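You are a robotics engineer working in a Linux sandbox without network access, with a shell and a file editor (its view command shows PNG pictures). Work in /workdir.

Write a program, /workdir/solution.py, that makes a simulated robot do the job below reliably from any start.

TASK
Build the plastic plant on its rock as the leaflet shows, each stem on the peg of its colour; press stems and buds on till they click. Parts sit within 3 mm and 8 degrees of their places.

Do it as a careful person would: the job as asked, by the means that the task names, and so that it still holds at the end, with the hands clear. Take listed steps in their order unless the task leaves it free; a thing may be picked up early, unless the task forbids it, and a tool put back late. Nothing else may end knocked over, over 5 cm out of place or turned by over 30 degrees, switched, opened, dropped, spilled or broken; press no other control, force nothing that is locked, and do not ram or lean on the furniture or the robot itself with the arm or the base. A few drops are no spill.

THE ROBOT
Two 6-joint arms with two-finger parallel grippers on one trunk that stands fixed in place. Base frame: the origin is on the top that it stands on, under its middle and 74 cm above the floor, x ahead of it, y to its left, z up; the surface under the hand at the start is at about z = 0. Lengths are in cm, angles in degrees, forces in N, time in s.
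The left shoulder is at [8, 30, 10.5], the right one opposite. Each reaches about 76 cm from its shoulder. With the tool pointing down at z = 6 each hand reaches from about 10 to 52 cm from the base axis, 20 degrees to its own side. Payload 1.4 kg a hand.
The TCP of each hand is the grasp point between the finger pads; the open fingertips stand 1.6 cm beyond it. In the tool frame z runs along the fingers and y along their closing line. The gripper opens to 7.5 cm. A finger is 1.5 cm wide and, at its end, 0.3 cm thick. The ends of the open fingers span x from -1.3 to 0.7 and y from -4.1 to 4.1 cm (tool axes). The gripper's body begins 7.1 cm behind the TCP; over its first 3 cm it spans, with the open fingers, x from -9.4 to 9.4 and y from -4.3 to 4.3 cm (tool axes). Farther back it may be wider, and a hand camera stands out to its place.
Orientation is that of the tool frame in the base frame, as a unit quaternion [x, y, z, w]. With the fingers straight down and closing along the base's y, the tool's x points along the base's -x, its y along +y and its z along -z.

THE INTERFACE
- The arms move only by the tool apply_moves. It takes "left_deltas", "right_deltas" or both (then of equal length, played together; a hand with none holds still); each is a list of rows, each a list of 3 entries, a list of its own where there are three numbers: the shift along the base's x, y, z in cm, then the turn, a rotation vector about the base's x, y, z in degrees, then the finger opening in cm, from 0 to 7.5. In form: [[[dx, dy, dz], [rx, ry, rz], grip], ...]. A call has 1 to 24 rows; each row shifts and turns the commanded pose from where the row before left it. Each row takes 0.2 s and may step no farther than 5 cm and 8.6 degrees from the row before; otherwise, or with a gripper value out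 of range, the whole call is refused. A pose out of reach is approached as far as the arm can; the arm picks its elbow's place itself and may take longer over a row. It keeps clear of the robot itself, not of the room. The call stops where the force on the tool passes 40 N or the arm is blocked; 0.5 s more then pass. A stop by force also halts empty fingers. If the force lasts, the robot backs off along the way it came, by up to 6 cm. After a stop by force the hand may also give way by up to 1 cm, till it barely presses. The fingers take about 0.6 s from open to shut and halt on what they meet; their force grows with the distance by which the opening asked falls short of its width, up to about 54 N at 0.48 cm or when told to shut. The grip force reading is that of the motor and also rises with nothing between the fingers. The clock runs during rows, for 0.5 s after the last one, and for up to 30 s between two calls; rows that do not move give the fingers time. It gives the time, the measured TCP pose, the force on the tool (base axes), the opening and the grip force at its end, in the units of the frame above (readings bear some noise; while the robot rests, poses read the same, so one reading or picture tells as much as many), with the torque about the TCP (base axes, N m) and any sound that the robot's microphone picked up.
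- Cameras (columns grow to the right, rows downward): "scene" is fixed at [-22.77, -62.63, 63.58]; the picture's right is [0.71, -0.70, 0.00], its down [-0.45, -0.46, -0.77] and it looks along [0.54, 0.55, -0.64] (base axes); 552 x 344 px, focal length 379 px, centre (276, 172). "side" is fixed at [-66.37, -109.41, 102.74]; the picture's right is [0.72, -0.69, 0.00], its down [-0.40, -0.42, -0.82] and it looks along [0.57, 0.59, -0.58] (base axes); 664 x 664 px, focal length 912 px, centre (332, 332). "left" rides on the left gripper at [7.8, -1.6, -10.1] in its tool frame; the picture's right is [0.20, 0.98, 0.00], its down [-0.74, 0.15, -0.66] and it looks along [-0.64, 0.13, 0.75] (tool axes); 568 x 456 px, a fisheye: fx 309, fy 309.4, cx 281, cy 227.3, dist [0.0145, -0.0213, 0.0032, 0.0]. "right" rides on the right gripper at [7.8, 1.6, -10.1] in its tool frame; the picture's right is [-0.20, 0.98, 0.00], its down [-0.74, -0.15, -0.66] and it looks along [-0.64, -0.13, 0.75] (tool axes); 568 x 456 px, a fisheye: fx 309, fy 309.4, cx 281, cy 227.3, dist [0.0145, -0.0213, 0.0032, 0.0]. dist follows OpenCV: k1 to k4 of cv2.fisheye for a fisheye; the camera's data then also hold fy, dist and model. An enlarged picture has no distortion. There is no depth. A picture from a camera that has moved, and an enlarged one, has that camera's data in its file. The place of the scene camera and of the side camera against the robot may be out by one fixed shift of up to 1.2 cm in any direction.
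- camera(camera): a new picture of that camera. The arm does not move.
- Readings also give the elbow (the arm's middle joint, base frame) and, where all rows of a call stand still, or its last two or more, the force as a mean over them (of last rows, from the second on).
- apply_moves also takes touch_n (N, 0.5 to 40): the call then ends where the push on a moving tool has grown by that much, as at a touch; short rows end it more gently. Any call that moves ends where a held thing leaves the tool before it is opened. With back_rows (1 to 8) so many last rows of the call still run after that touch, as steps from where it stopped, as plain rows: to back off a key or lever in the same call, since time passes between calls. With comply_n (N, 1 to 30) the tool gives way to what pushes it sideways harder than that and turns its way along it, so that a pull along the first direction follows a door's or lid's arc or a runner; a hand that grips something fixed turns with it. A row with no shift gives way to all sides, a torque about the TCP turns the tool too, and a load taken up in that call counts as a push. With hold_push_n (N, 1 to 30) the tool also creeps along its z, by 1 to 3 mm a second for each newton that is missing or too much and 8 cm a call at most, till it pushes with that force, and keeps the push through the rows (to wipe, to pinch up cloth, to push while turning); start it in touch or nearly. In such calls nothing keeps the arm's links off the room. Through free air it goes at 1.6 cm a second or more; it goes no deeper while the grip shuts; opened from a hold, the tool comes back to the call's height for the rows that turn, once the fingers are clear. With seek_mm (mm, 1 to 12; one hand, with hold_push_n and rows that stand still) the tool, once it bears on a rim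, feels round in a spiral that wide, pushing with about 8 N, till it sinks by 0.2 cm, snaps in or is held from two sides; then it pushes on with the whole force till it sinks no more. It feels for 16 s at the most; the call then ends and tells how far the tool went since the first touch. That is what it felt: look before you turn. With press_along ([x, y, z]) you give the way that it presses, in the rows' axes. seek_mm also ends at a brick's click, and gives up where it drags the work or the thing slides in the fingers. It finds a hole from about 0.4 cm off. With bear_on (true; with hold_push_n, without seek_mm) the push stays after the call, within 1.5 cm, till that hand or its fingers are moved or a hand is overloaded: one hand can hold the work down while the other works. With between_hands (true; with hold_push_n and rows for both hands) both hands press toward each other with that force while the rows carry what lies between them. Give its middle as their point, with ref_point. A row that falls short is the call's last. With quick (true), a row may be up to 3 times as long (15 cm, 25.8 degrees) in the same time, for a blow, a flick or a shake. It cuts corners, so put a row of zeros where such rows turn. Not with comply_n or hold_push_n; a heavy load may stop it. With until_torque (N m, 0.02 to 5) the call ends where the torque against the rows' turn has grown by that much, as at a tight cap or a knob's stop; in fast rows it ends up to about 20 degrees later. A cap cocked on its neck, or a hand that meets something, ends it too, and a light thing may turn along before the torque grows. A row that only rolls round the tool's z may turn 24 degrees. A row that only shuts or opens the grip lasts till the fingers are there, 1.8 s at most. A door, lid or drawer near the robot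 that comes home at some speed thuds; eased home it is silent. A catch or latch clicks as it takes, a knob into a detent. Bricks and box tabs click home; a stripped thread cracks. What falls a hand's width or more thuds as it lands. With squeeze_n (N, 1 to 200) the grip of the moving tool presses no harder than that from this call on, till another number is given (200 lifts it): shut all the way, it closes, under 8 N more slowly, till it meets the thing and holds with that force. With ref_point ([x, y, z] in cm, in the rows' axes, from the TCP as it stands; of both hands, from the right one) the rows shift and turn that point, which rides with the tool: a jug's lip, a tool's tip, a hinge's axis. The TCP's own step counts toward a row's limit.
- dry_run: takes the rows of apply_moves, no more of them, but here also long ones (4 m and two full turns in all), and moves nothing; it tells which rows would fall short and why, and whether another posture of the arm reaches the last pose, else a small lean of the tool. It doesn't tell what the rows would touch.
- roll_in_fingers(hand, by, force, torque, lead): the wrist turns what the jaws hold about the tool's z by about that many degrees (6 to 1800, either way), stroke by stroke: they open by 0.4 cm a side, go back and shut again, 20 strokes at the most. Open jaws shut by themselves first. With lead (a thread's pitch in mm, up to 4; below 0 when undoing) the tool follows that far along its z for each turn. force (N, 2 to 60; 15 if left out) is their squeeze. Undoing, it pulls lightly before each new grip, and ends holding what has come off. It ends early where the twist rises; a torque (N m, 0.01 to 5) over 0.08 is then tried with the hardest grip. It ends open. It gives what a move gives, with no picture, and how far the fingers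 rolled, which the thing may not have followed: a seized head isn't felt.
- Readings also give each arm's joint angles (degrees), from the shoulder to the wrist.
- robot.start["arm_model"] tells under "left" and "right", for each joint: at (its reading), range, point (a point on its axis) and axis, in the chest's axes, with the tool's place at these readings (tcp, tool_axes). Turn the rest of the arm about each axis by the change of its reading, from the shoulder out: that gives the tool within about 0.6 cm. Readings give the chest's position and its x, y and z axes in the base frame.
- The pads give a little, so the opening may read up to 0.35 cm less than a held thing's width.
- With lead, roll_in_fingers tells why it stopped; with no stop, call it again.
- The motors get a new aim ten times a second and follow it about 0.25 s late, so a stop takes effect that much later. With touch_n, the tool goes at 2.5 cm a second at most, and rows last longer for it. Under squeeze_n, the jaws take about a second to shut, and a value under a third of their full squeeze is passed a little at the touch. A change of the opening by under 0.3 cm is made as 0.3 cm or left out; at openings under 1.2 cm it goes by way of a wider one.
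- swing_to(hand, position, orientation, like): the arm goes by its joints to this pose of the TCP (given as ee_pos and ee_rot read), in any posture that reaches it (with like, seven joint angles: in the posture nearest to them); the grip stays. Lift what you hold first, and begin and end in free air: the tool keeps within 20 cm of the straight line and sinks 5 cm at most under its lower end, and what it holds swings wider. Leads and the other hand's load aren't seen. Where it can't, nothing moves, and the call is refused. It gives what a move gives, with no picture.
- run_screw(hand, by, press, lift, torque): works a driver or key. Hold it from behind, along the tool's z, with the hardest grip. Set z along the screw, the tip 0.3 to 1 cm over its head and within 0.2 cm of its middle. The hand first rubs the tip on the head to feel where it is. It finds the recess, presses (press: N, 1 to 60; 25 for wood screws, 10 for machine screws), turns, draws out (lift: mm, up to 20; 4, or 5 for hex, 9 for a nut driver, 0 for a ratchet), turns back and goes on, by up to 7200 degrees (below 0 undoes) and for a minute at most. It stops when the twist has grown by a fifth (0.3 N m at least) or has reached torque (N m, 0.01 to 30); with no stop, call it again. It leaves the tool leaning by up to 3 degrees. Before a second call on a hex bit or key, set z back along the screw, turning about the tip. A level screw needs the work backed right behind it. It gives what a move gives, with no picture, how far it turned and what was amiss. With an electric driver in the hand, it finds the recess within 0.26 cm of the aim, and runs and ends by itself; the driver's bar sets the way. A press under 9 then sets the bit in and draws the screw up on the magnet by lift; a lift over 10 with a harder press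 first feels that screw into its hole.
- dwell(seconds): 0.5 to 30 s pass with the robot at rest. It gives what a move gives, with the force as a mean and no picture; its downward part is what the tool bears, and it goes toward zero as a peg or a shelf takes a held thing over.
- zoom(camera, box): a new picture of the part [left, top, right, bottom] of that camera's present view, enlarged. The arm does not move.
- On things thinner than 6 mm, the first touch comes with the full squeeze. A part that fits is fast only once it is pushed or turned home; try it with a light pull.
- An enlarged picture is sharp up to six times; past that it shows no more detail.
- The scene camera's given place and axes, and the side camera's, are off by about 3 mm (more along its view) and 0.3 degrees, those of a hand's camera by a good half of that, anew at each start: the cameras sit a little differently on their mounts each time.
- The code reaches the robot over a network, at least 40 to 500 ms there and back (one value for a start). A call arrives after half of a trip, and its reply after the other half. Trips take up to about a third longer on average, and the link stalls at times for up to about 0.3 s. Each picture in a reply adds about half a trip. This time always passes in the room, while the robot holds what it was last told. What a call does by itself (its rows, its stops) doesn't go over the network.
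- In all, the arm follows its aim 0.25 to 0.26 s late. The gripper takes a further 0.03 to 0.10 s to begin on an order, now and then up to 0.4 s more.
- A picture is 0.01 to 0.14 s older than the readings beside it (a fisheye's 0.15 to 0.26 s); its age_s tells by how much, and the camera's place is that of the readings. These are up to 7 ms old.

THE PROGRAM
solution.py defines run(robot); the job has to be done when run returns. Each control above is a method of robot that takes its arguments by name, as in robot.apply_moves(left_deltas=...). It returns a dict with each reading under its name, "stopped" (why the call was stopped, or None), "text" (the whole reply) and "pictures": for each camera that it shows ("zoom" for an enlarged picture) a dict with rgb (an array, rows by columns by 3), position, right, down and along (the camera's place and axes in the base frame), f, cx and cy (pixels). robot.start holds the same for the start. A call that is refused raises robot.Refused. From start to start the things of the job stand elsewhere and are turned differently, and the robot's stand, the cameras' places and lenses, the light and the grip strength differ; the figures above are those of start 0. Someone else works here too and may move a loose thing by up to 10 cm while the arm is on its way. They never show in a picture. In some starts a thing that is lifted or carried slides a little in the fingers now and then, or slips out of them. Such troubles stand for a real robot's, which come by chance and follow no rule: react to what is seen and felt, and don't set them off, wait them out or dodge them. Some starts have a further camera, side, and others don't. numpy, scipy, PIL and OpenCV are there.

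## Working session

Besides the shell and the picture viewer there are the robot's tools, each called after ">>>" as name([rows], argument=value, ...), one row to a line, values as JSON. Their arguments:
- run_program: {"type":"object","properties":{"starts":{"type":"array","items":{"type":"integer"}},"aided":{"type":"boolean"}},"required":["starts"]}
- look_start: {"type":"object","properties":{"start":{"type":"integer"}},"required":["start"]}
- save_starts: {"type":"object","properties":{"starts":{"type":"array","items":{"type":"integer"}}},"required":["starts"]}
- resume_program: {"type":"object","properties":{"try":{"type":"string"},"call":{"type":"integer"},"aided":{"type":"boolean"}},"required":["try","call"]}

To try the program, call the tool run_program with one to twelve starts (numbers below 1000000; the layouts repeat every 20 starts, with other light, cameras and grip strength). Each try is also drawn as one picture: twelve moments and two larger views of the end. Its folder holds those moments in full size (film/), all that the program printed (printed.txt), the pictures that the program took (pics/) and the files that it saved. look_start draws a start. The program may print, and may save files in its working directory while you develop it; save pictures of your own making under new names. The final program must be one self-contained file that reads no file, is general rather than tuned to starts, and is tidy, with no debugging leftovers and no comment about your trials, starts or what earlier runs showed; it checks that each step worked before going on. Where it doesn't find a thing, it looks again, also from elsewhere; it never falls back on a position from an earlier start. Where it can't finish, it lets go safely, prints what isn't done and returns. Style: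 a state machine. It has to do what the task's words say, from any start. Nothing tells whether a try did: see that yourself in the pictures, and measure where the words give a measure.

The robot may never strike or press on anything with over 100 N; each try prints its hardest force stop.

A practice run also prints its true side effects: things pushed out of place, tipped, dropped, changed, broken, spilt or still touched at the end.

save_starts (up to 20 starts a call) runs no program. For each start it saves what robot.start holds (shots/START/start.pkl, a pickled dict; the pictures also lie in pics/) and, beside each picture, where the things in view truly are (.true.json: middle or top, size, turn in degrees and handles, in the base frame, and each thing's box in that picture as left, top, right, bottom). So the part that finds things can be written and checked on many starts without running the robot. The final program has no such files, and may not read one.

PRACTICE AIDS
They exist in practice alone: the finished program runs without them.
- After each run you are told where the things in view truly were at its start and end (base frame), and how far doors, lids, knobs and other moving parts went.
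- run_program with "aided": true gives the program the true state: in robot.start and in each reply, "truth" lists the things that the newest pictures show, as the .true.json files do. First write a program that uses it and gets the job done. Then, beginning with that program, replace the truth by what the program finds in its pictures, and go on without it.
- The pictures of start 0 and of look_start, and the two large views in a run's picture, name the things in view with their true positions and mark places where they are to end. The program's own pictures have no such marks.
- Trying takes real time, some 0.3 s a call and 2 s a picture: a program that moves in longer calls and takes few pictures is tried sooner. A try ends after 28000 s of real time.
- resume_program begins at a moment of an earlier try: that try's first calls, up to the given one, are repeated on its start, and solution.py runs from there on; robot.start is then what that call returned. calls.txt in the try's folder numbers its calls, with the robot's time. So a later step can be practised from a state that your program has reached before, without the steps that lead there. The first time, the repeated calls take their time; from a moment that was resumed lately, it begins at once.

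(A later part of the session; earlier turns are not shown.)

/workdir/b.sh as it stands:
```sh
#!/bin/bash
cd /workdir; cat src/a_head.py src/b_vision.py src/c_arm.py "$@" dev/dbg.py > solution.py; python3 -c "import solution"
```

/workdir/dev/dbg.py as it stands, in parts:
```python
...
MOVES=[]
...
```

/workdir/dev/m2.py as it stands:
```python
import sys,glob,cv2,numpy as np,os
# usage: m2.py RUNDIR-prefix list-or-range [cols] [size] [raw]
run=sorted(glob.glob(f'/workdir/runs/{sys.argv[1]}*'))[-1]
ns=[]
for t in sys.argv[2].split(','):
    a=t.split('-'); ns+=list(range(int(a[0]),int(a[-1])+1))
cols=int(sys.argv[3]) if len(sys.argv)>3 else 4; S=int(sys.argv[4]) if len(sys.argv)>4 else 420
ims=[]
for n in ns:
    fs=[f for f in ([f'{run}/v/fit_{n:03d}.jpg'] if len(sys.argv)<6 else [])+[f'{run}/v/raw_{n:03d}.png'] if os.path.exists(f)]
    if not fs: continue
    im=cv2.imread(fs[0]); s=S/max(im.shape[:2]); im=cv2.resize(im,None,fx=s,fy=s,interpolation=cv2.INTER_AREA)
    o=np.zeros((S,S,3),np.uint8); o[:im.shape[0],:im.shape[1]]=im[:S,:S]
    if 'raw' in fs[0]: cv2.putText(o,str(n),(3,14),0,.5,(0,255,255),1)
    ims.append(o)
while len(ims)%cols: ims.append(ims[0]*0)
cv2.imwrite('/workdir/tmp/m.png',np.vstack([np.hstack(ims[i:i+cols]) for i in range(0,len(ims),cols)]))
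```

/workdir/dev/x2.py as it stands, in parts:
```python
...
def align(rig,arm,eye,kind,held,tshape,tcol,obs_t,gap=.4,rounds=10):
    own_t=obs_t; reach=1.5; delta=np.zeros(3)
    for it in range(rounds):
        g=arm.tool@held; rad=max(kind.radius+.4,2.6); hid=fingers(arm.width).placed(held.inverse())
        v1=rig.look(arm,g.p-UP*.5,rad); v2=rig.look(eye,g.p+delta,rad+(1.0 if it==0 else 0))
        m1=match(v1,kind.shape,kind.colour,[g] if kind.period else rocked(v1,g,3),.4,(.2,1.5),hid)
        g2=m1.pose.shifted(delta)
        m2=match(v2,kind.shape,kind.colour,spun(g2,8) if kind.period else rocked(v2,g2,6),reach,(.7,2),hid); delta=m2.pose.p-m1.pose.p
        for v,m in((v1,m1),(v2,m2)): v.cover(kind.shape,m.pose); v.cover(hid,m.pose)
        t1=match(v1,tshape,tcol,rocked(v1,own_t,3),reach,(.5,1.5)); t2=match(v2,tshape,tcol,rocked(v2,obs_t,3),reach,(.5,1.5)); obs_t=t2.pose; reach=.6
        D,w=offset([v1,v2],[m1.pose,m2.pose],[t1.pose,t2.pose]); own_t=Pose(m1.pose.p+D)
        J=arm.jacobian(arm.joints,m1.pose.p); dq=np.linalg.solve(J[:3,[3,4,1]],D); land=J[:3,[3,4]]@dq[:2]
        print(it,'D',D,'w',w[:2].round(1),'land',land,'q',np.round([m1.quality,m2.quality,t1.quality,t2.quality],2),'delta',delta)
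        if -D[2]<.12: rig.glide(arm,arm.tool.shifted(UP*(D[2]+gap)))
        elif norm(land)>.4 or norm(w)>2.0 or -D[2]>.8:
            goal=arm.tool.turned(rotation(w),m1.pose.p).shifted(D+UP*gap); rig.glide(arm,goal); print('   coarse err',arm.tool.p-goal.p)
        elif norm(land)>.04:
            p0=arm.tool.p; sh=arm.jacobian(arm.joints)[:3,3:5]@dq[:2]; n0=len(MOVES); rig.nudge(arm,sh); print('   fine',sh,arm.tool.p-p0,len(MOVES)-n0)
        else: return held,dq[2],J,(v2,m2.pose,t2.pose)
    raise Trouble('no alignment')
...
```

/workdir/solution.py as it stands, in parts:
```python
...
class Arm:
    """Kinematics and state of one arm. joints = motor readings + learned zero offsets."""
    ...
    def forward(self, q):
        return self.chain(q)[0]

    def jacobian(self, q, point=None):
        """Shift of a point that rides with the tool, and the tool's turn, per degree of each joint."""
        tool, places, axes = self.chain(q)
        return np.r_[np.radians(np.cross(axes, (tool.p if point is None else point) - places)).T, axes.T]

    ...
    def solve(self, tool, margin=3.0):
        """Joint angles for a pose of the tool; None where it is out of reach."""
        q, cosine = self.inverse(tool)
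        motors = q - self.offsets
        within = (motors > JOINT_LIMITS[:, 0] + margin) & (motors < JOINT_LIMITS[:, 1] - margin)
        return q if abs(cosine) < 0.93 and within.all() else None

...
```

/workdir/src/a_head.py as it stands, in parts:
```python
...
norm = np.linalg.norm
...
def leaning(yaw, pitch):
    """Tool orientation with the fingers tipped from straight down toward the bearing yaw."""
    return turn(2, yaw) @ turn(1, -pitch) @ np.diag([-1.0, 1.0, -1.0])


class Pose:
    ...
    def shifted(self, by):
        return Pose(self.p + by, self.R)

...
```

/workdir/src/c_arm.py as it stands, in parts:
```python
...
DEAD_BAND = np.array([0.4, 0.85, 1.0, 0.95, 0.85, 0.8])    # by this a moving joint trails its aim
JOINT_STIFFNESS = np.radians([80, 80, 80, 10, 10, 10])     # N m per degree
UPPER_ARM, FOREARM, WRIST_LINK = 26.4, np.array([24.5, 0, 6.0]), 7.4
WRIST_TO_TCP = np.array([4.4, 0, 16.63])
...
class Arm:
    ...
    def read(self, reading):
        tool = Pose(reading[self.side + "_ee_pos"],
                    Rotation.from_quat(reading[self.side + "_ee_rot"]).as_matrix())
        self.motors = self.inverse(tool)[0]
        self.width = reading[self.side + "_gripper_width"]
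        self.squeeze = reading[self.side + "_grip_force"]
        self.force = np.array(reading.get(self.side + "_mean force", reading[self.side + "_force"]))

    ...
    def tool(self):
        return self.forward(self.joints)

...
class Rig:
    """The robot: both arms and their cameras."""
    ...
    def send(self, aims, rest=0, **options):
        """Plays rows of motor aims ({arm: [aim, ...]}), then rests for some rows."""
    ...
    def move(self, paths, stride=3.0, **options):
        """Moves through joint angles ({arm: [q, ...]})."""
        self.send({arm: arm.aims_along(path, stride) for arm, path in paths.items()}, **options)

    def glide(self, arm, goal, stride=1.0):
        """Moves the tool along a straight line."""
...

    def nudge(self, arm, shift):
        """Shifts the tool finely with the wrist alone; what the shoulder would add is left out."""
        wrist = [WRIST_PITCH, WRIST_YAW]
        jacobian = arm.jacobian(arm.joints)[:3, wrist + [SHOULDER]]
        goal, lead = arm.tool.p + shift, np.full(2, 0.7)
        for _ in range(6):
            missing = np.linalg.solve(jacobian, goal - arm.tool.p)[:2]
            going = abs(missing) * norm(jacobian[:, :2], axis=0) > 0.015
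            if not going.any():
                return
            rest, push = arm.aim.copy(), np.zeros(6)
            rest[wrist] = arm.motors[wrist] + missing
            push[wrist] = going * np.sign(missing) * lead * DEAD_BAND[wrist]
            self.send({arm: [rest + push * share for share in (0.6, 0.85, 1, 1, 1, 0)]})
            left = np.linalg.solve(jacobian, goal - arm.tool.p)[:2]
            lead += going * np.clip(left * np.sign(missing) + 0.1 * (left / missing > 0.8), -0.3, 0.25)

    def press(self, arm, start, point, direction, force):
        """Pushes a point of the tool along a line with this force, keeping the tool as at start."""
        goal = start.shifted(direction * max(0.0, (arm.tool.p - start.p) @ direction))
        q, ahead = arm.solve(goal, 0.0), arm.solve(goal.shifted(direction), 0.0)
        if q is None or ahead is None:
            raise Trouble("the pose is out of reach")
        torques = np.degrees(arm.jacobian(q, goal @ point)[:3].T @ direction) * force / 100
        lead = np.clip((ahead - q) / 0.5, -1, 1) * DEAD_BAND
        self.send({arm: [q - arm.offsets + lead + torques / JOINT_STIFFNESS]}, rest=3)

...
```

```bash
cd /workdir && cat > tmp/a.py <<'E'
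import sys,glob,pickle,numpy as np
sys.path.insert(0,'/workdir')
import solution as S
np.set_printoptions(precision=2,suppress=True,linewidth=220)
M=pickle.load(open('runs/015_start2/moves.pkl','rb'))
for side in('left','right'):
    arm=S.Arm(side,pickle.load(open('/workdir/shots/2/start.pkl','rb')))
    ms=[m for m in M if m['side']==side]
    print(side,'first',ms[0]['m']-ms[0]['aim'])
    for i in range(10): print('  m-aim',np.mean([m['m']-m['aim'] for m in ms[1+8*i:9+8*i]],0),np.std([m['m']-m['aim'] for m in ms[1+8*i:9+8*i]],0))
    q0=np.mean([m['m'] for m in ms[1:49]],0); J=arm.jacobian(q0)[:3][:,[3,4,1]]; p0=arm.forward(q0).p
    Q=np.array([np.linalg.solve(J,arm.forward(m['m']).p-p0) for m in ms[1:49]]); A=np.array([m['aim']-q0 for m in ms[1:49]])[:,3:5]
    for j in(0,1):
        print('sorted',np.sort(Q[:,j]))
        for i in (0,1,4):
            o=np.argsort(A[8*i:8*i+8,j])+8*i; print('   ',A[o,j],Q[o,j])
E
python3 tmp/a.py
```

```text
left first [ 0.07  0.57 -0.49  0.67  0.02 -0.16]
  m-aim [-0.05 -0.02  0.04 -0.07 -0.09 -0.07] [0.07 0.05 0.07 0.21 0.07 0.05]
  m-aim [ 0.13  0.02 -0.02 -0.05 -0.01  0.11] [0.04 0.04 0.04 0.25 0.11 0.04]
  m-aim [ 0.06  0.05 -0.08  0.09  0.03 -0.02] [0.06 0.04 0.07 0.26 0.12 0.03]
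  m-aim [ 0.23 -0.11  0.09 -0.21 -0.19  0.05] [0.03 0.04 0.07 0.22 0.11 0.06]
  m-aim [ 0.14  0.04 -0.11  0.28  0.3  -0.02] [0.06 0.04 0.05 0.11 0.08 0.05]
  m-aim [ 0.24  0.04 -0.05  0.19  0.12 -0.02] [0.13 0.04 0.06 0.15 0.09 0.08]
  m-aim [0.53 0.06 0.17 0.1  0.02 0.27] [0.27 0.2  0.31 0.07 0.07 0.16]
  m-aim [ 0.31 -0.01  0.12 -0.03 -0.07  0.14] [0.12 0.16 0.31 0.08 0.05 0.06]
  m-aim [ 0.58 -0.    0.25 -0.1   0.12  0.18] [0.11 0.21 0.19 0.04 0.04 0.05]
  m-aim [0.67 0.1  0.11 0.01 0.03 0.29] [0.13 0.25 0.29 0.08 0.04 0.05]
sorted [-0.73 -0.69 -0.59 -0.53 -0.53 -0.52 -0.51 -0.44 -0.4  -0.39 -0.39 -0.37 -0.35 -0.35 -0.32 -0.29 -0.2  -0.18 -0.15 -0.11 -0.06 -0.06 -0.01 -0.    0.01  0.01  0.05  0.06  0.08  0.09  0.1   0.14  0.15  0.24  0.25  0.26
  0.27  0.34  0.35  0.39  0.47  0.53  0.53  0.56  0.74  0.75  0.91  0.92]
    [-0.7  -0.67 -0.5  -0.5  -0.36 -0.31 -0.1   0.04] [-0.51 -0.35 -0.29 -0.35 -0.53 -0.    0.08  0.09]
    [-0.54 -0.52 -0.41 -0.35  0.03  0.09  0.15  0.23] [-0.39 -0.2  -0.44 -0.15 -0.06  0.06  0.53 -0.18]
    [-0.21 -0.13 -0.09 -0.01  0.01  0.13  0.18  0.23] [0.05 0.01 0.14 0.15 0.24 0.25 0.1  0.35]
sorted [-1.13 -1.11 -1.01 -0.88 -0.78 -0.73 -0.72 -0.7  -0.65 -0.61 -0.55 -0.52 -0.51 -0.5  -0.5  -0.49 -0.46 -0.42 -0.42 -0.4  -0.36 -0.24 -0.17 -0.16  0.07  0.15  0.17  0.33  0.38  0.38  0.41  0.44  0.49  0.49  0.5   0.56
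  0.64  0.65  0.67  0.69  0.76  0.8   0.84  0.87  0.87  0.89  0.93  1.17]
    [-0.26 -0.24 -0.11  0.02  0.04  0.13  0.15  0.24] [0.69 0.49 0.67 0.64 0.87 0.89 1.17 0.87]
    [-0.32 -0.28 -0.23 -0.14  0.1   0.18  0.23  0.27] [0.17 0.44 0.49 0.38 0.76 0.8  0.93 0.84]
    [-0.54 -0.44 -0.37 -0.3  -0.24 -0.04 -0.03  0.09] [-0.55 -0.52 -0.5  -0.5  -0.17 -0.16 -0.24 -0.42]
right first [ 0.08  0.34 -0.15  0.33  0.05 -0.4 ]
  m-aim [ 0.03 -0.06  0.08  0.05  0.04 -0.01] [0.06 0.04 0.06 0.2  0.11 0.04]
  m-aim [ 0.11  0.04 -0.02 -0.28 -0.04  0.02] [0.11 0.05 0.08 0.07 0.07 0.07]
  m-aim [ 0.13 -0.07  0.12 -0.2   0.04 -0.04] [0.12 0.06 0.08 0.22 0.11 0.06]
  m-aim [ 0.33  0.01  0.01 -0.54 -0.11  0.13] [0.06 0.07 0.08 0.11 0.12 0.06]
  m-aim [ 0.16 -0.1   0.12  0.04  0.25  0.03] [0.05 0.03 0.06 0.14 0.11 0.09]
  m-aim [ 0.19 -0.02  0.07 -0.17  0.14  0.04] [0.06 0.05 0.07 0.19 0.08 0.04]
  m-aim [ 0.06 -0.28 -0.04  0.12 -0.07  0.2 ] [0.27 0.33 0.62 0.08 0.05 0.12]
  m-aim [ 0.32 -0.18  0.2  -0.06  0.11  0.21] [0.09 0.18 0.2  0.04 0.03 0.03]
  m-aim [ 0.44 -0.02  0.25  0.08 -0.02  0.29] [0.18 0.15 0.23 0.06 0.06 0.11]
  m-aim [ 0.33 -0.2   0.31 -0.01 -0.04  0.14] [0.22 0.13 0.33 0.07 0.05 0.07]
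sorted [-0.87 -0.86 -0.84 -0.73 -0.7  -0.67 -0.67 -0.66 -0.66 -0.65 -0.56 -0.55 -0.53 -0.53 -0.51 -0.5  -0.48 -0.48 -0.45 -0.45 -0.34 -0.28 -0.21 -0.21 -0.12 -0.06 -0.04  0.    0.1   0.18  0.18  0.19  0.3   0.34  0.4   0.41
  0.67  0.76  0.81  0.87  0.87  0.91  0.93  0.94  1.08  1.19  1.24  1.38]
    [0.88 0.91 1.08 1.08 1.22 1.27 1.48 1.62] [0.81 0.93 0.67 1.19 1.38 0.91 1.08 1.24]
    [0.67 0.69 0.8  0.87 1.24 1.3  1.36 1.44] [0.18 0.3  0.4  0.34 0.76 0.87 0.87 0.94]
    [-0.99 -0.91 -0.87 -0.79 -0.77 -0.65 -0.6  -0.55] [-0.67 -0.86 -0.7  -0.45 -0.53 -0.56 -0.66 -0.45]
sorted [-1.31 -1.28 -1.25 -1.21 -1.15 -1.12 -1.11 -1.11 -0.97 -0.97 -0.95 -0.94 -0.93 -0.9  -0.83 -0.82 -0.8  -0.8  -0.78 -0.74 -0.74 -0.64 -0.58 -0.39 -0.04  0.27  0.29  0.34  0.45  0.61  0.69  0.72  0.77  0.77  0.84  0.94
  1.04  1.08  1.09  1.1   1.15  1.24  1.25  1.28  1.36  1.42  1.51  1.77]
    [-0.21 -0.19 -0.07  0.07  0.09  0.17  0.19  0.28] [1.08 1.04 1.1  1.28 1.25 1.42 1.36 1.77]
    [-0.27 -0.24 -0.18 -0.09  0.15  0.22  0.28  0.31] [0.77 1.09 0.69 0.72 0.94 1.15 1.24 1.51]
    [-0.46 -0.36 -0.29 -0.22 -0.16  0.04  0.05  0.17] [-0.9  -0.83 -0.94 -0.97 -0.93 -0.64 -0.74 -0.8 ]
```

```bash
cd /workdir && python3 - <<'E'
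p='src/c_arm.py'; s=open(p).read()
a=s.index("    def nudge"); b=s.index("    def press")
s=s[:a]+'''    def nudge(self, arm, change):
        """Turns joints by fractions of a degree. A shake that dies away keeps them from sticking."""
        aim, band = arm.aim + change, DEAD_BAND * np.sign(change)
        self.send({arm: [aim + band * share for share in SHAKE]})

'''+s[b:]
s=s.replace("UPPER_ARM, FOREARM,","SHAKE = (-2.2, 2.0, -1.8, 1.6, -1.45, 1.3, -1.15, 1.0, -0.85, 0.7, 0)\nUPPER_ARM, FOREARM,",1)
open(p,'w').write(s)
p='dev/x2.py'; s=open(p).read()
s=s.replace("elif norm(land)>.04:","elif norm(land)>.055+.005*it:")
s=s.replace("""p0=arm.tool.p; sh=arm.jacobian(arm.joints)[:3,3:5]@dq[:2]; n0=len(MOVES); rig.nudge(arm,sh); print('   fine',sh,arm.tool.p-p0,len(MOVES)-n0)""","""p0=arm.tool.p; ch=np.zeros(6); ch[3:5]=dq[:2]*(abs(dq[:2])*norm(J[:3,3:5],axis=0)>.035)
            if not fine: ch[3:5]+=(ch[3:5]!=0)*(arm.motors-arm.aim)[3:5]
            else: ch*=.7
            fine=True; rig.nudge(arm,ch); print('   fine',dq[:2],ch[3:5],arm.tool.p-p0)""")
s=s.replace("own_t=obs_t; reach=1.5;","own_t=obs_t; fine=False; reach=1.5;").replace("rig.glide(arm,goal); print('   coarse","rig.glide(arm,goal); fine=False; print('   coarse")
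open(p,'w').write(s)
E
./b.sh dev/x2.py
```

```text
(no output)
```

>>> run_program(starts=[2])

```text
start 2: the program crashed; ended at 369 s after 200 calls; force stops 0; side effects: bud orange is still touched; picture: runs/016_start2/film.png
truly, at the start (base frame, cm): cast rock base middle [33.0, 2.0, 1.4], turned -90.0 degrees; broad green leaf ring middle [45.0, 18.8, 1.3], turned 90.0 degrees; feathery teal leaf ring middle [45.0, 26.7, 1.3], turned 113.0 degrees; feathery teal leaf ring middle [36.0, 26.7, 1.3], turned 136.0 degrees; red leaf ring middle [33.7, -22.7, 1.3], turned 159.0 degrees; small yellow leaf ring middle [33.8, -30.7, 1.3], turned -178.0 degrees; broad green leaf ring middle [36.0, 34.6, 1.3], turned 101.0 degrees; broad green leaf ring middle [36.0, 18.8, 1.3], turned 124.0 degrees; feathery teal leaf ring middle [27.0, 34.6, 1.3], turned 147.0 degrees; feathery teal leaf ring middle [27.0, 26.7, 1.3], turned 170.0 degrees; red leaf ring middle [15.5, -33.1, 0.9], turned -100.0 degrees; small yellow leaf ring middle [33.8, -14.7, 1.3], turned -144.0 degrees; broad green leaf ring middle [27.0, 18.8, 1.3], turned 112.0 degrees; red leaf ring middle [26.6, -14.6, 1.3], turned 135.0 degrees; small yellow leaf ring middle [26.7, -22.7, 1.3], turned 158.0 degrees; black plant stem middle [46.0, -30.7, 6.3], turned -90.0 degrees
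truly, at the end (base frame, cm): cast rock base middle [33.0, 2.0, 1.4], turned -90.0 degrees; broad green leaf ring middle [45.0, 18.8, 1.3], turned 90.0 degrees; feathery teal leaf ring middle [45.0, 26.7, 1.3], turned 113.0 degrees; feathery teal leaf ring middle [36.0, 26.7, 1.3], turned 136.0 degrees; red leaf ring middle [33.7, -22.6, 1.3], turned 159.0 degrees; small yellow leaf ring middle [33.8, -30.7, 1.3], turned -178.0 degrees; broad green leaf ring middle [36.0, 34.6, 1.3], turned 101.0 degrees; broad green leaf ring middle [36.0, 18.8, 1.3], turned 124.0 degrees; feathery teal leaf ring middle [27.0, 34.6, 1.3], turned 147.0 degrees; feathery teal leaf ring middle [27.0, 26.7, 1.3], turned 170.0 degrees; red leaf ring middle [15.5, -33.1, 0.9], turned -100.0 degrees; small yellow leaf ring middle [33.0, -5.0, 8.1], turned -141.0 degrees; broad green leaf ring middle [33.0, -5.0, 4.5], turned 94.0 degrees; red leaf ring middle [32.9, -4.9, 6.3], turned 148.0 degrees; small yellow leaf ring middle [26.7, -22.7, 1.3], turned 158.0 degrees; black plant stem middle [46.0, -30.7, 6.3], turned -90.0 degrees
orange [ 39.76 -32.74   0.53] [-0.    0.01  1.  ] 0.8
 err [ 0.09 -0.   -0.09] [ 0.08  0.08 -0.13]
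held [ 0.8  -0.05  2.26] [-0.37  0.   -0.93] -> [ 0.81 -0.19  2.28] [-0.34  0.02 -0.94] 0.64 width 1.93 55.0
0 D [-0.19 -0.33 -0.53] w [0.1 2.2] land [-0.19 -0.34 -0.06] q [0.83 0.67 0.87 0.99] delta [-0.18  1.02 -0.34]
   coarse err [ 0.15 -0.1  -0.07]
1 D [-0.18  0.15 -0.4 ] w [ 1.5 -1.4] land [-0.18  0.15 -0.  ] q [0.82 0.68 0.83 0.98] delta [-0.24  1.1  -0.27]
   coarse err [ 0.24  0.07 -0.35]
2 D [-0.27 -0.03  0.03] w [-0.2 -0.5] land [-0.27 -0.03 -0.03] q [0.84 0.67 0.85 0.97] delta [-0.19  1.08 -0.31]
3 D [-0.37 -0.12 -0.54] w [-0.3 -0.6] land [-0.37 -0.12 -0.06] q [0.83 0.71 0.71 0.92] delta [-0.24  1.16 -0.28]
   fine [ 0.78 -0.47] [ 0.68 -0.53] [-0.19 -0.07 -0.05]
4 D [-0.16  0.03 -0.5 ] w [-1.6 -1.5] land [-0.16  0.03 -0.01] q [0.84 0.68 0.84 0.98] delta [-0.26  1.12 -0.31]
   coarse err [0.14 0.06 0.03]
5 D [-0.12 -0.12 -0.4 ] w [0.2 2.1] land [-0.12 -0.12 -0.03] q [0.84 0.67 0.9  0.99] delta [-0.26  1.12 -0.34]
   coarse err [ 0.1   0.01 -0.02]
6 D [-0.1  -0.   -0.39] w [ 0.7 -2.1] land [-0.1  -0.   -0.01] q [0.83 0.69 0.85 0.97] delta [-0.29  1.17 -0.32]
   coarse err [ 0.27  0.08 -0.35]
7 D [-0.3  -0.02  0.  ] w [0.8 0.2] land [-0.3  -0.02 -0.04] q [0.84 0.69 0.87 0.94] delta [-0.2   1.11 -0.32]
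8 D [-0.3  -0.01 -0.5 ] w [0.4 0.7] land [-0.3  -0.02 -0.04] q [0.84 0.72 0.72 0.94] delta [-0.23  1.15 -0.32]
   fine [ 0.51 -0.58] [ 0.62 -0.61] [-0.06  0.04 -0.01]
9 D [-0.25 -0.04 -0.5 ] w [-0.3  0.6] land [-0.25 -0.05 -0.04] q [0.84 0.72 0.77 0.97] delta [-0.21  1.16 -0.32]
   fine [ 0.47 -0.41] [ 0.33 -0.29] [-0.09 -0.03 -0.02]
real time 395 cpu 18
Traceback (most recent call last):
  File "solution.py", line 810, in run
    try: _run(_wrap_robot(robot))
         ~~~~^^^^^^^^^^^^^^^^^^^^
  File "solution.py", line 762, in run
    mate(rig,arm,k,held,Shape(rod_piece(-.9,0)),'white',top,22,5)
    ~~~~^^^^^^^^^^^^^^^^^^^^^^^^^^^^^^^^^^^^^^^^^^^^^^^^^^^^^^^^^
  File "solution.py", line 726, in mate
    held,d1,J,(v2,m2,tip)=align(rig,arm,eye,k,held,tshape,tcol,tip)
                          ~~~~~^^^^^^^^^^^^^^^^^^^^^^^^^^^^^^^^^^^^
  File "solution.py", line 718, in align
    raise Trouble('no alignment')
<run_path>.Trouble: no alignment
```

```bash
cd /workdir && sed -n 5,82p runs/016_start2/printed.txt | cut -c1-150; ls runs/016_start2/v | tail -1; python3 -c "
import pickle
L=pickle.load(open('runs/016_start2/fits.pkl','rb'))
s=set()
for e in L:
    if e['colour'] not in s: s.add(e['colour']); print(e['n'],e['colour'])
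"
```

```text
seen white [ 46.33 -22.78   0.19] [-0.01  0.    1.  ] 0.97
 err [-0.07 -0.01  0.02] [-0.07 -0.01  0.02]
held [ 1.35 -0.02  3.98] [-0.38 -0.   -0.93] -> [ 1.41 -0.21  3.89] [-0.35  0.   -0.94] 0.89 width 0.32 54.9
0 D [ 0.45  0.39 -1.32] w [0.5 0.2] land [0.65 0.58 0.16] q [0.88 0.97 1.   1.  ] delta [-0.32 -0.02  0.05]
   coarse err [-0.04 -0.    0.11]
1 D [-0.03  0.09 -0.55] w [ 0.1 -0.2] land [0.06 0.17 0.03] q [0.91 0.97 1.   1.  ] delta [-0.21 -0.13  0.07]
   fine [-0.32 -0.24] [ 0.21 -0.23] [0.13 0.07 0.01]
2 D [-0.17 -0.05 -0.6 ] w [-0.1 -0.1] land [-0.08  0.03 -0.01] q [0.89 0.96 1.   1.  ] delta [-0.18 -0.09  0.09]
   fine [ 0.07 -0.22] [ 0.05 -0.15] [ 0.01 -0.02 -0.01]
3 D [-0.15 -0.06 -0.62] w [-0.3 -0.2] land [-0.06  0.02 -0.01] q [0.89 0.96 1.   1.  ] delta [-0.2  -0.06  0.08]
ALIGNED [33.26 -4.81  7.43] [ 1.1 -0.2  0.5]
down [-0.05 -0.07 -0.73] [0.2  0.51 0.61] [-0.03  0.22  0.1  -0.15 -0.12  0.03]
  depth [-0.07  0.09  0.08] [ 0.03 -0.03  1.  ] 0.94
1 [-0.1  -0.05 -0.9 ] [0.46 0.96 3.17] [0.1 0.1 0. ] 0.32 55.3
3 [-0.14 -0.04 -1.42] [0.64 0.97 2.63] [-0.   0.3  0.2] 0.32 54.1
5 [-0.13 -0.04 -1.61] [0.78 0.89 8.38] [0.  0.2 0.1] 0.32 55.9
7 [-0.13 -0.03 -1.69] [ 0.91  1.7  12.96] [0.1 0.3 0.2] 0.32 55.0
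9 [-0.16 -0.02 -1.74] [ 0.97  1.05 14.5 ] [-0.   0.2  0.2] 0.32 55.2
   >> 70.5 None ['heard: snap']
11 [-0.18 -0.08 -1.85] [ 0.01  1.08 15.71] [0.1 0.3 0.3] 0.32 55.2
  depth [ 0.02 -0.01  1.  ] [ 0.03 -0.03  1.  ] 0.93
[-0.16 -0.02 -1.69] [0.2 1.  1.2]
  depth [ 0.05 -0.07  0.95] [ 0.01 -0.03  1.  ] 1.0
seen green [27.04 18.92  0.35] [ 0. -0.  1.] 0.99
  offsets [-0.81 -0.64  0.6  -0.79 -1.41  0.62] [27.04 18.9   0.35] [ 0. -0.  1.]
 err [-0.62  0.12 -0.33] [-0.05 -0.01 -0.13]
held [0.49 0.03 2.21] [-0.37 -0.   -0.93] -> [0.36 0.03 2.22] [-0.37 -0.01 -0.93] 0.8 width 1.23 17.9
0 D [ 0.18  0.22 -0.29] w [-1.8 -0.2] land [ 0.18  0.22 -0.01] q [0.8  0.25 0.99 1.  ] delta [ 0.5   0.16 -0.61]
   fine [0.14 0.86] [0.58 1.12] [0.05 0.23 0.02]
1 D [ 0.15  0.06 -0.19] w [-2.1 -0. ] land [0.15 0.06 0.01] q [0.79 0.26 0.98 1.  ] delta [ 0.76  0.37 -0.63]
   coarse err [ 0.01 -0.06 -0.59]
2 D [0.06 0.01 0.16] w [-0.9 -0.2] land [0.06 0.01 0.01] q [0.79 0.23 0.97 1.  ] delta [ 0.87  0.55 -0.67]
3 D [ 0.07 -0.02 -0.78] w [-0.9 -0.4] land [ 0.06 -0.01  0.01] q [0.8  0.22 0.99 1.  ] delta [ 0.86  0.52 -0.6 ]
ALIGNED [33.07 -4.35 13.38] [0.3 0.2 1.4]
down [ 0.03 -0.08 -0.79] [-2.3   3.04 -1.57] [-0.04  0.35  0.06  0.03 -0.01  0.01]
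  depth [-1.3  -1.24  0.21] [-0.02 -0.03  1.  ] 0.24
down [ 0.02 -0.04 -1.77] [ 0.8 -1.2  1.8] [ 0.02 -0.19  0.36 -0.43  0.    0.02]
  depth [-1.33 -1.25  1.25] [-0.01 -0.04  1.  ] 0.26
seen red [ 26.96 -14.65   0.41] [-0.   -0.01  1.  ] 0.97
  offsets [ 0.16 -0.01  0.01 -0.01  0.27 -0.13] [ 26.95 -14.67   0.4 ] [-0. -0.  1.]
 err [-0.38 -0.31 -0.08] [-0.21 -0.16 -0.05]
held [ 0.3  -0.01  2.34] [-0.37 -0.   -0.93] -> [ 0.13 -0.2   2.47] [-0.36 -0.   -0.93] 0.86 width 1.23 18.3
0 D [-0.25 -0.28 -0.92] w [-0.  0.] land [-0.26 -0.28 -0.08] q [0.79 0.53 1.   0.98] delta [ 0.02 -0.12  0.02]
   coarse err [ 0.   -0.05 -0.65]
1 D [-0.   -0.01  0.14] w [-0.5  0.4] land [-0.01 -0.02 -0.  ] q [0.89 0.51 0.99 0.98] delta [-0.06  0.01  0.02]
2 D [ 0.03  0.02 -0.07] w [-0.3  0.5] land [0.03 0.03 0.01] q [0.88 0.5  0.99 0.97] delta [-0.16  0.11  0.04]
3 D [ 0.02  0.03 -0.06] w [-0.2  0.4] land [0.02 0.03 0.01] q [0.89 0.52 0.99 0.98] delta [ 0.05 -0.13  0.01]
4 D [ 0.11  0.14 -0.19] w [0.1 0.1] land [0.12 0.14 0.03] q [0.88 0.5  0.98 0.94] delta [ 0.2  -0.34 -0.01]
   fine [-0.39 -0.06] [-0.15  0.  ] [0.06 0.06 0.01]
5 D [ 0.03  0.08 -0.21] w [-0.3  0.5] land [0.04 0.08 0.02] q [0.89 0.49 0.99 0.95] delta [-0.03 -0.04  0.07]
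   fine [-0.18 -0.1 ] [-0.12 -0.  ] [0.09 0.1  0.03]
6 D [-0.07 -0.01 -0.23] w [-0.4  0.6] land [-0.07 -0.01 -0.01] q [0.88 0.53 0.99 0.94] delta [ 0.07 -0.14  0.04]
ALIGNED [32.66 -5.36 12.39] [-0.3 -0.3 -0.3]
down [ 0.    0.   -0.44] [-0.81 -0.9  -0.33] [-0.06  0.21 -0.13  0.09 -0.12  0.03]
  depth [-1.17  1.39  0.39] [-0.02 -0.    1.  ] 0.52
down [-0.01  0.05 -1.49] [-0.6 -1.1 -0.5] [-0.02 -0.03 -0.09  0.16  0.1  -0.04]
  depth [-1.25  1.45  1.5 ] [-0.02 -0.    1.  ] 0.55
seen yellow [ 34.06 -14.62   0.3 ] [0. 0. 1.] 0.98
  offsets [ 0.16 -0.05  0.05 -0.06  0.27 -0.13] [ 34.07 -14.62   0.31] [0. 0. 1.]
 err [-0.05 -0.01 -0.06] [-0.05 -0.01 -0.06]
held [ 0.51 -0.02  2.27] [-0.37 -0.   -0.93] -> [ 0.32 -0.22  2.52] [-0.37 -0.   -0.93] 0.85 width 1.23 17.7
0 D [-0.09 -0.36 -0.88] w [-0.2 -0.2] land [-0.09 -0.37 -0.06] q [0.82 0.66 0.98 0.97] delta [ 0.52 -0.74 -0.  ]
   coarse err [ 0.17  0.03 -0.23]
1 D [-0.24  0.04 -0.14] w [ 0.6 -0.1] land [-0.23  0.04 -0.03] q [0.84 0.74 0.97 0.95] delta [ 0.54 -0.66 -0.  ]
   fine [ 0.32 -0.56] [ 0.32 -0.64] [-0.05 -0.05 -0.01]
2 D [-0.14  0.02 -0.11] w [ 0.6 -0.1] land [-0.14  0.02 -0.02] q [0.84 0.72 0.98 0.96] delta [ 0.62 -0.75 -0.01]
3 D [-0.11  0.09 -0.41] w [ 0.3 -0.3] land [-0.11  0.09 -0.  ] q [0.83 0.71 0.98 0.96] delta [ 0.8  -1.   -0.01]
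   fine [ 0.04 -0.41] [ 0.   -0.29] [-0.04  0.05  0.01]
4 D [-0.09  0.04 -0.42] w [ 0.3 -0.3] land [-0.08  0.04 -0.01] q [0.83 0.71 0.97 0.94] delta [ 0.9  -1.1  -0.02]
   fine [ 0.08 -0.26] [ 0.05 -0.18] [0.03 0.09 0.03]
5 D [-0.15 -0.05 -0.44] w [ 0.  -0.1] land [-0.15 -0.05 -0.03] q [0.83 0.69 0.98 0.95] delta [ 0.86 -1.07 -0.01]
   fine [ 0.31 -0.19] [ 0.22 -0.13] [ 0.08  0.12 -0.  ]
6 D [-0.24 -0.2  -0.47] w [-0.4  0. ] land [-0.23 -0.19 -0.06] q [0.83 0.67 0.97 0.97] delta [ 0.93 -1.13  0.01]
   fine [ 0.66 -0.04] [ 0.46 -0.  ] [-0.22 -0.24 -0.05]
7 D [ 0.04  0.07 -0.4 ] w [-0.2  0.3] land [0.05 0.07 0.02] q [0.84 0.7  0.98 0.93] delta [ 0.82 -1.07  0.01]
ALIGNED [32.84 -5.29 12.63] [-0.8 -0.2 -0.8]
down [ 0.06  0.03 -0.83] [-1.17 -0.15 -0.54] [ 0.04 -0.24  0.04  0.02  0.02 -0.03]
  depth [-0.92  1.22  0.62] [0.02 0.01 1.  ] 0.79
raw_091.png
1 yellow
2 green
3 white
30 red
70 orange
```

```bash
cd /workdir && python3 dev/m2.py 016 16,17,18,19,26,28,32,33,53,54,70,71,72,73,90,91 4 420
```

```text
(no output)
```

View /workdir/tmp/m.png

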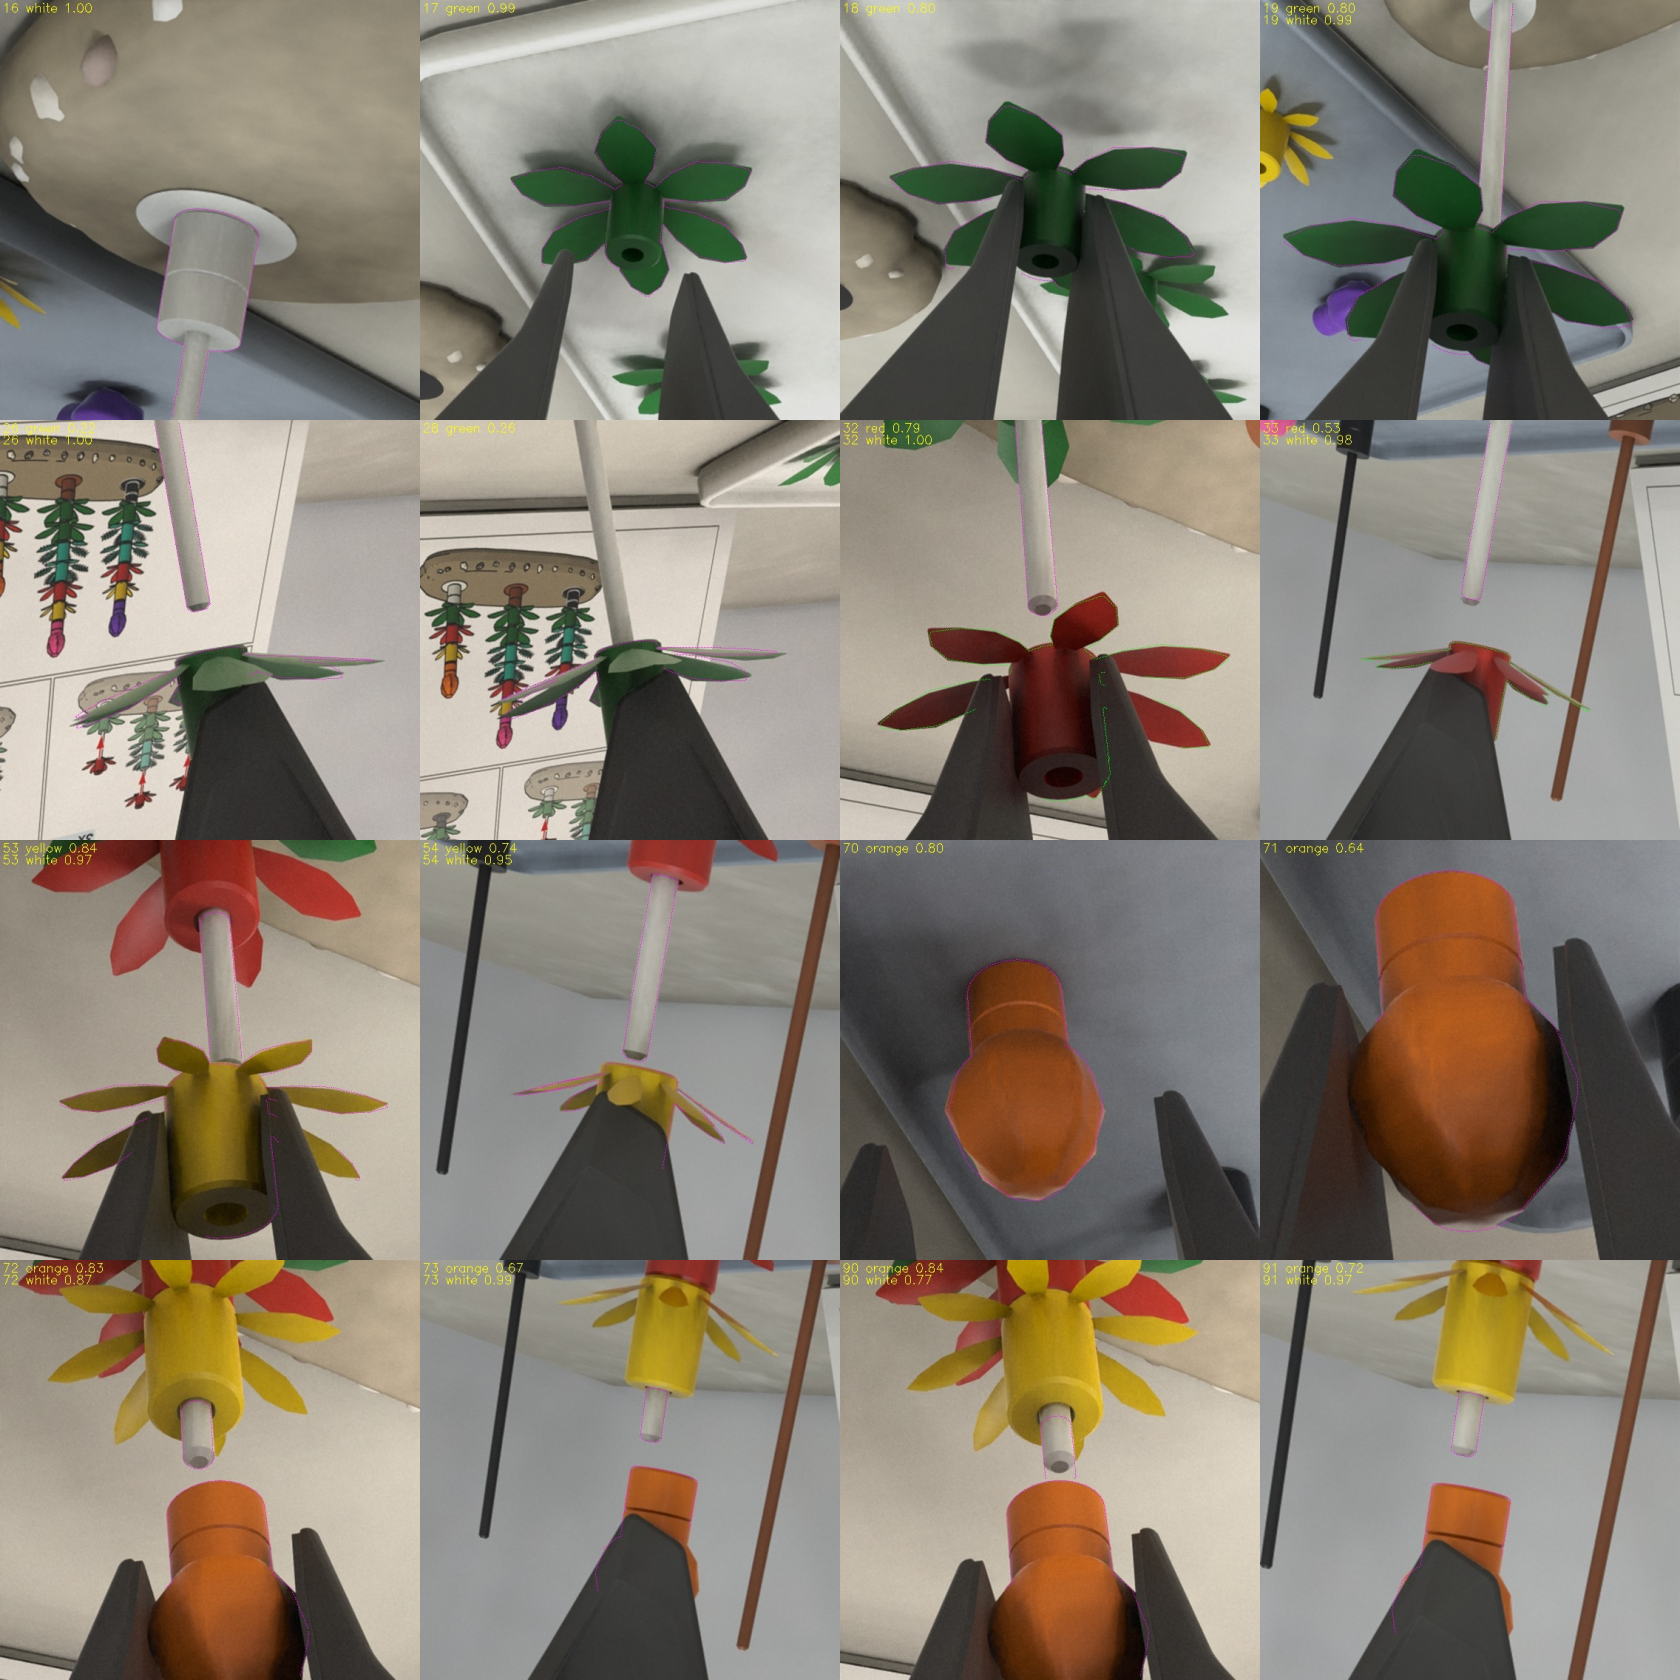

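```bash
cd /workdir && cat > tmp/a.py <<'E'
import sys,glob,pickle,numpy as np
np.set_printoptions(precision=2,suppress=True,linewidth=220)
M=pickle.load(open('runs/016_start2/moves.pkl','rb'))
rows=[]
for m in M:
    A=m['aims']
    if len(A)>=5 and np.allclose(A[-2],A[-3]) and np.allclose(A[-2],A[-5]) and len(A)<=9:
        rows.append((len(A)-4,m['aim']-m['m0'],m['m']-m['aim'],A[-2]-A[-1]))
for j in range(5):
    print('joint',j)
    r=sorted([(x[1][j],x[2][j],x[0]) for x in rows if abs(x[1][j])>.08])
    print('  '.join(f'{a:+.1f}:{b:+.2f}({n})' for a,b,n in r))
E
python3 tmp/a.py
```

```text
joint 0
-1.1:+0.78(2)  -1.1:-0.30(1)  -0.9:-0.07(2)  -0.8:+0.23(2)  -0.8:+0.11(2)  -0.8:+0.66(2)  -0.7:+0.30(1)  -0.6:+0.11(2)  -0.4:+0.05(2)  -0.3:+0.27(1)  -0.3:+0.04(1)  -0.3:-0.02(2)  -0.2:+0.12(2)  -0.2:-0.15(1)  -0.1:+0.14(1)  -0.1:+0.03(1)  -0.1:-0.00(2)  -0.1:-0.23(5)  +0.3:-0.16(2)  +0.6:-0.20(2)  +1.5:-0.12(1)
joint 1
-9.5:+0.32(5)  -9.4:+0.95(5)  -8.8:+0.56(5)  -8.8:+0.66(5)  -2.5:+0.24(4)  -2.5:+0.19(4)  -2.4:+0.37(4)  -2.2:+1.14(2)  -2.2:+1.18(4)  -2.1:+1.03(2)  -1.9:+1.23(2)  -1.4:+0.60(4)  -0.8:+0.27(1)  -0.7:+0.62(1)  -0.5:+0.29(1)  -0.4:+0.37(1)  -0.3:+0.29(1)  -0.3:+0.30(1)  -0.3:+0.29(1)  -0.3:+0.37(1)  -0.3:+0.22(1)  -0.3:+0.19(4)  +0.2:-0.06(1)  +0.8:+0.06(1)  +0.8:-0.21(2)  +1.1:+0.30(2)  +1.1:+0.49(2)  +1.2:+0.24(3)  +1.5:+0.07(2)  +1.5:-0.22(4)  +1.5:-0.35(4)  +1.9:+0.25(2)  +2.0:-0.02(2)  +2.6:+0.33(2)  +2.6:+0.11(2)  +2.7:+0.49(2)  +2.8:+0.29(2)  +2.9:+0.02(2)  +3.8:-0.39(2)  +5.1:-0.21(3)
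joint 2
-5.5:-0.07(4)  -5.5:+0.25(3)  -5.3:+0.01(4)  -5.0:+0.91(4)  -4.8:+0.55(4)  -4.7:-0.53(4)  -3.2:+0.45(2)  -1.5:-0.34(2)  -1.5:-0.68(1)  -1.2:+0.83(1)  -1.0:-0.16(1)  -0.9:-0.14(1)  -0.9:+0.09(1)  -0.8:+0.03(1)  -0.7:+0.70(1)  -0.7:-0.03(1)  -0.3:+0.14(2)  -0.1:+0.07(1)  +0.1:-0.01(1)  +0.1:-0.10(1)  +0.4:-0.38(2)  +0.5:-0.32(1)  +0.5:-0.28(2)  +0.7:-0.01(2)  +0.8:-0.12(2)  +1.4:-0.01(2)  +1.6:-0.05(2)  +1.8:-0.04(2)  +1.9:+0.11(2)  +1.9:-0.28(1)  +2.2:+1.09(1)  +2.2:+0.09(4)  +2.2:-0.37(4)  +2.6:-0.68(2)  +2.7:-0.36(4)  +2.9:-0.54(2)  +3.0:-0.68(2)  +5.3:+0.15(5)  +5.5:-0.25(5)  +6.3:+0.37(5)  +8.9:-0.29(5)
joint 3
-5.3:+1.13(2)  -4.7:+1.23(2)  -4.1:+0.11(2)  -3.8:+0.31(2)  -3.5:-0.15(2)  -3.1:+0.13(2)  -3.1:-0.02(2)  -2.8:+0.17(2)  -2.8:+0.11(2)  -2.5:+0.58(2)  -2.4:+0.43(4)  -2.3:-0.16(4)  -2.3:+0.22(4)  -2.0:+0.53(2)  -1.7:-0.21(2)  -1.3:-1.01(1)  -1.2:+1.10(1)  -1.2:-0.00(1)  -1.1:-0.07(1)  -1.1:+0.65(1)  -0.6:-0.13(2)  -0.6:+0.66(1)  -0.3:-0.01(1)  +0.1:-0.17(1)  +0.2:-0.27(1)  +0.3:-0.25(1)  +0.4:-0.10(3)  +0.6:+0.23(5)  +0.6:+0.14(1)  +0.8:-0.71(1)  +0.8:+0.24(1)  +0.9:+0.11(1)  +1.0:-0.10(1)  +1.2:-0.78(1)  +1.4:+0.70(1)  +1.7:-0.18(1)  +1.8:+0.18(2)  +3.2:-0.31(5)  +3.3:-0.04(5)  +3.5:-0.45(5)  +6.5:-0.58(4)  +6.9:+0.41(4)  +7.2:-0.35(4)  +7.7:+0.22(4)  +7.9:-0.02(4)
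joint 4
-1.8:-0.14(1)  -1.8:+0.05(2)  -1.5:+0.23(2)  -0.6:+0.02(2)  -0.6:+0.32(2)  -0.5:+0.40(2)  -0.4:+0.34(2)  -0.3:+0.23(1)  -0.3:+0.22(1)  -0.3:+0.33(2)  -0.2:+0.10(1)  -0.2:+0.08(1)  -0.2:-0.19(2)  -0.2:+0.09(2)  -0.1:-0.07(1)  -0.1:-0.03(2)  +0.1:-0.06(2)  +0.2:-0.08(1)  +0.2:-0.03(3)  +1.0:+0.05(2)  +2.6:-0.06(1)
```

```bash
cd /workdir && cat > dev/x3.py <<'E'
def run(robot):
    rig=Rig(robot); L,R=rig.arms
    C={L:Pose([44,20,8],leaning(-15,22)),R:Pose([32,-9,14],leaning(38,22))}
    rig.move({a:[a.solve(C[a])] for a in rig.arms})
    B=DEAD_BAND*[1,1.15,1.1,1,1,1]
    def ramp_(h,g,n): return [h+(g-h)*k/n for k in range(1,n+1)]
    def lead(h,g): return np.clip((g-h)/.15,-1,1)*B
    def shake(g,amps,s=1): return [g+s*B*x*(-1)**i for i,x in enumerate(amps)]+[g]
    sg=lambda h,g:np.where(g>=h,1,-1)
    profs={
     'fast':lambda h,g:[x+lead(h,g) for x in ramp_(h,g,2)]+[g+lead(h,g)]*3+[g],
     'slow':lambda h,g:[h+.6*lead(h,g)]+[x+lead(h,g) for x in ramp_(h,g,8)]+[g+lead(h,g)]*3+[g],
     'ease':lambda h,g:[h+.6*lead(h,g)]+[h+(g-h)*t+lead(h,g) for t in(.2,.45,.7,.85,.95,1,1,1,1,1)]+[g],
     'shakeS':lambda h,g:ramp_(h,g,3)+shake(g,(1.8,1.65,1.5,1.35,1.2,1.05,.9,.7),sg(h,g)),
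     'shakeL':lambda h,g:ramp_(h,g,3)+shake(g,(2.4,2.2,2.0,1.8,1.6,1.45,1.3,1.15,1.0,.85,.7),sg(h,g)),
     'shakeXL':lambda h,g:ramp_(h,g,3)+shake(g,(3,2.8,2.6,2.4,2.2,2.0,1.8,1.6,1.4,1.2,1.0,.8),sg(h,g)),
     'tap':lambda h,g:ramp_(h,g,3)+[g+lead(h,g)*x for x in(1.3,0,1.3,0,1.3,0,1.3,0,1.2,0,1.1,0)],
     'tap2':lambda h,g:ramp_(h,g,3)+[g+lead(h,g)*x for x in(1.7,-.3,1.7,-.3,1.6,-.3,1.5,-.3,1.4,-.3,1.2,0)],
    }
    for name,f in profs.items():
        rng=np.random.default_rng(1); E={a:[] for a in rig.arms}; Q={a:[] for a in rig.arms}
        for t in range(12):
            d=rng.uniform(-.7,.7,3); G={a:a.solve(C[a].shifted(d)) for a in rig.arms}
            rig.send({a:f(a.motors,G[a]) for a in rig.arms})
            for a in rig.arms: E[a].append((a.tool.p-C[a].p-d)@C[a].R@leaning(0,22).T); Q[a].append(a.motors-G[a])
        for a in rig.arms: print(name.ljust(7),a.side[0],'mm mean',(10*np.mean(E[a],0)).round(1),'sd',(10*np.std(E[a],0)).round(1),'q',np.mean(Q[a],0)[:5].round(1),np.std(Q[a],0)[:5])
E
./b.sh dev/x3.py
```

```text
(no output)
```

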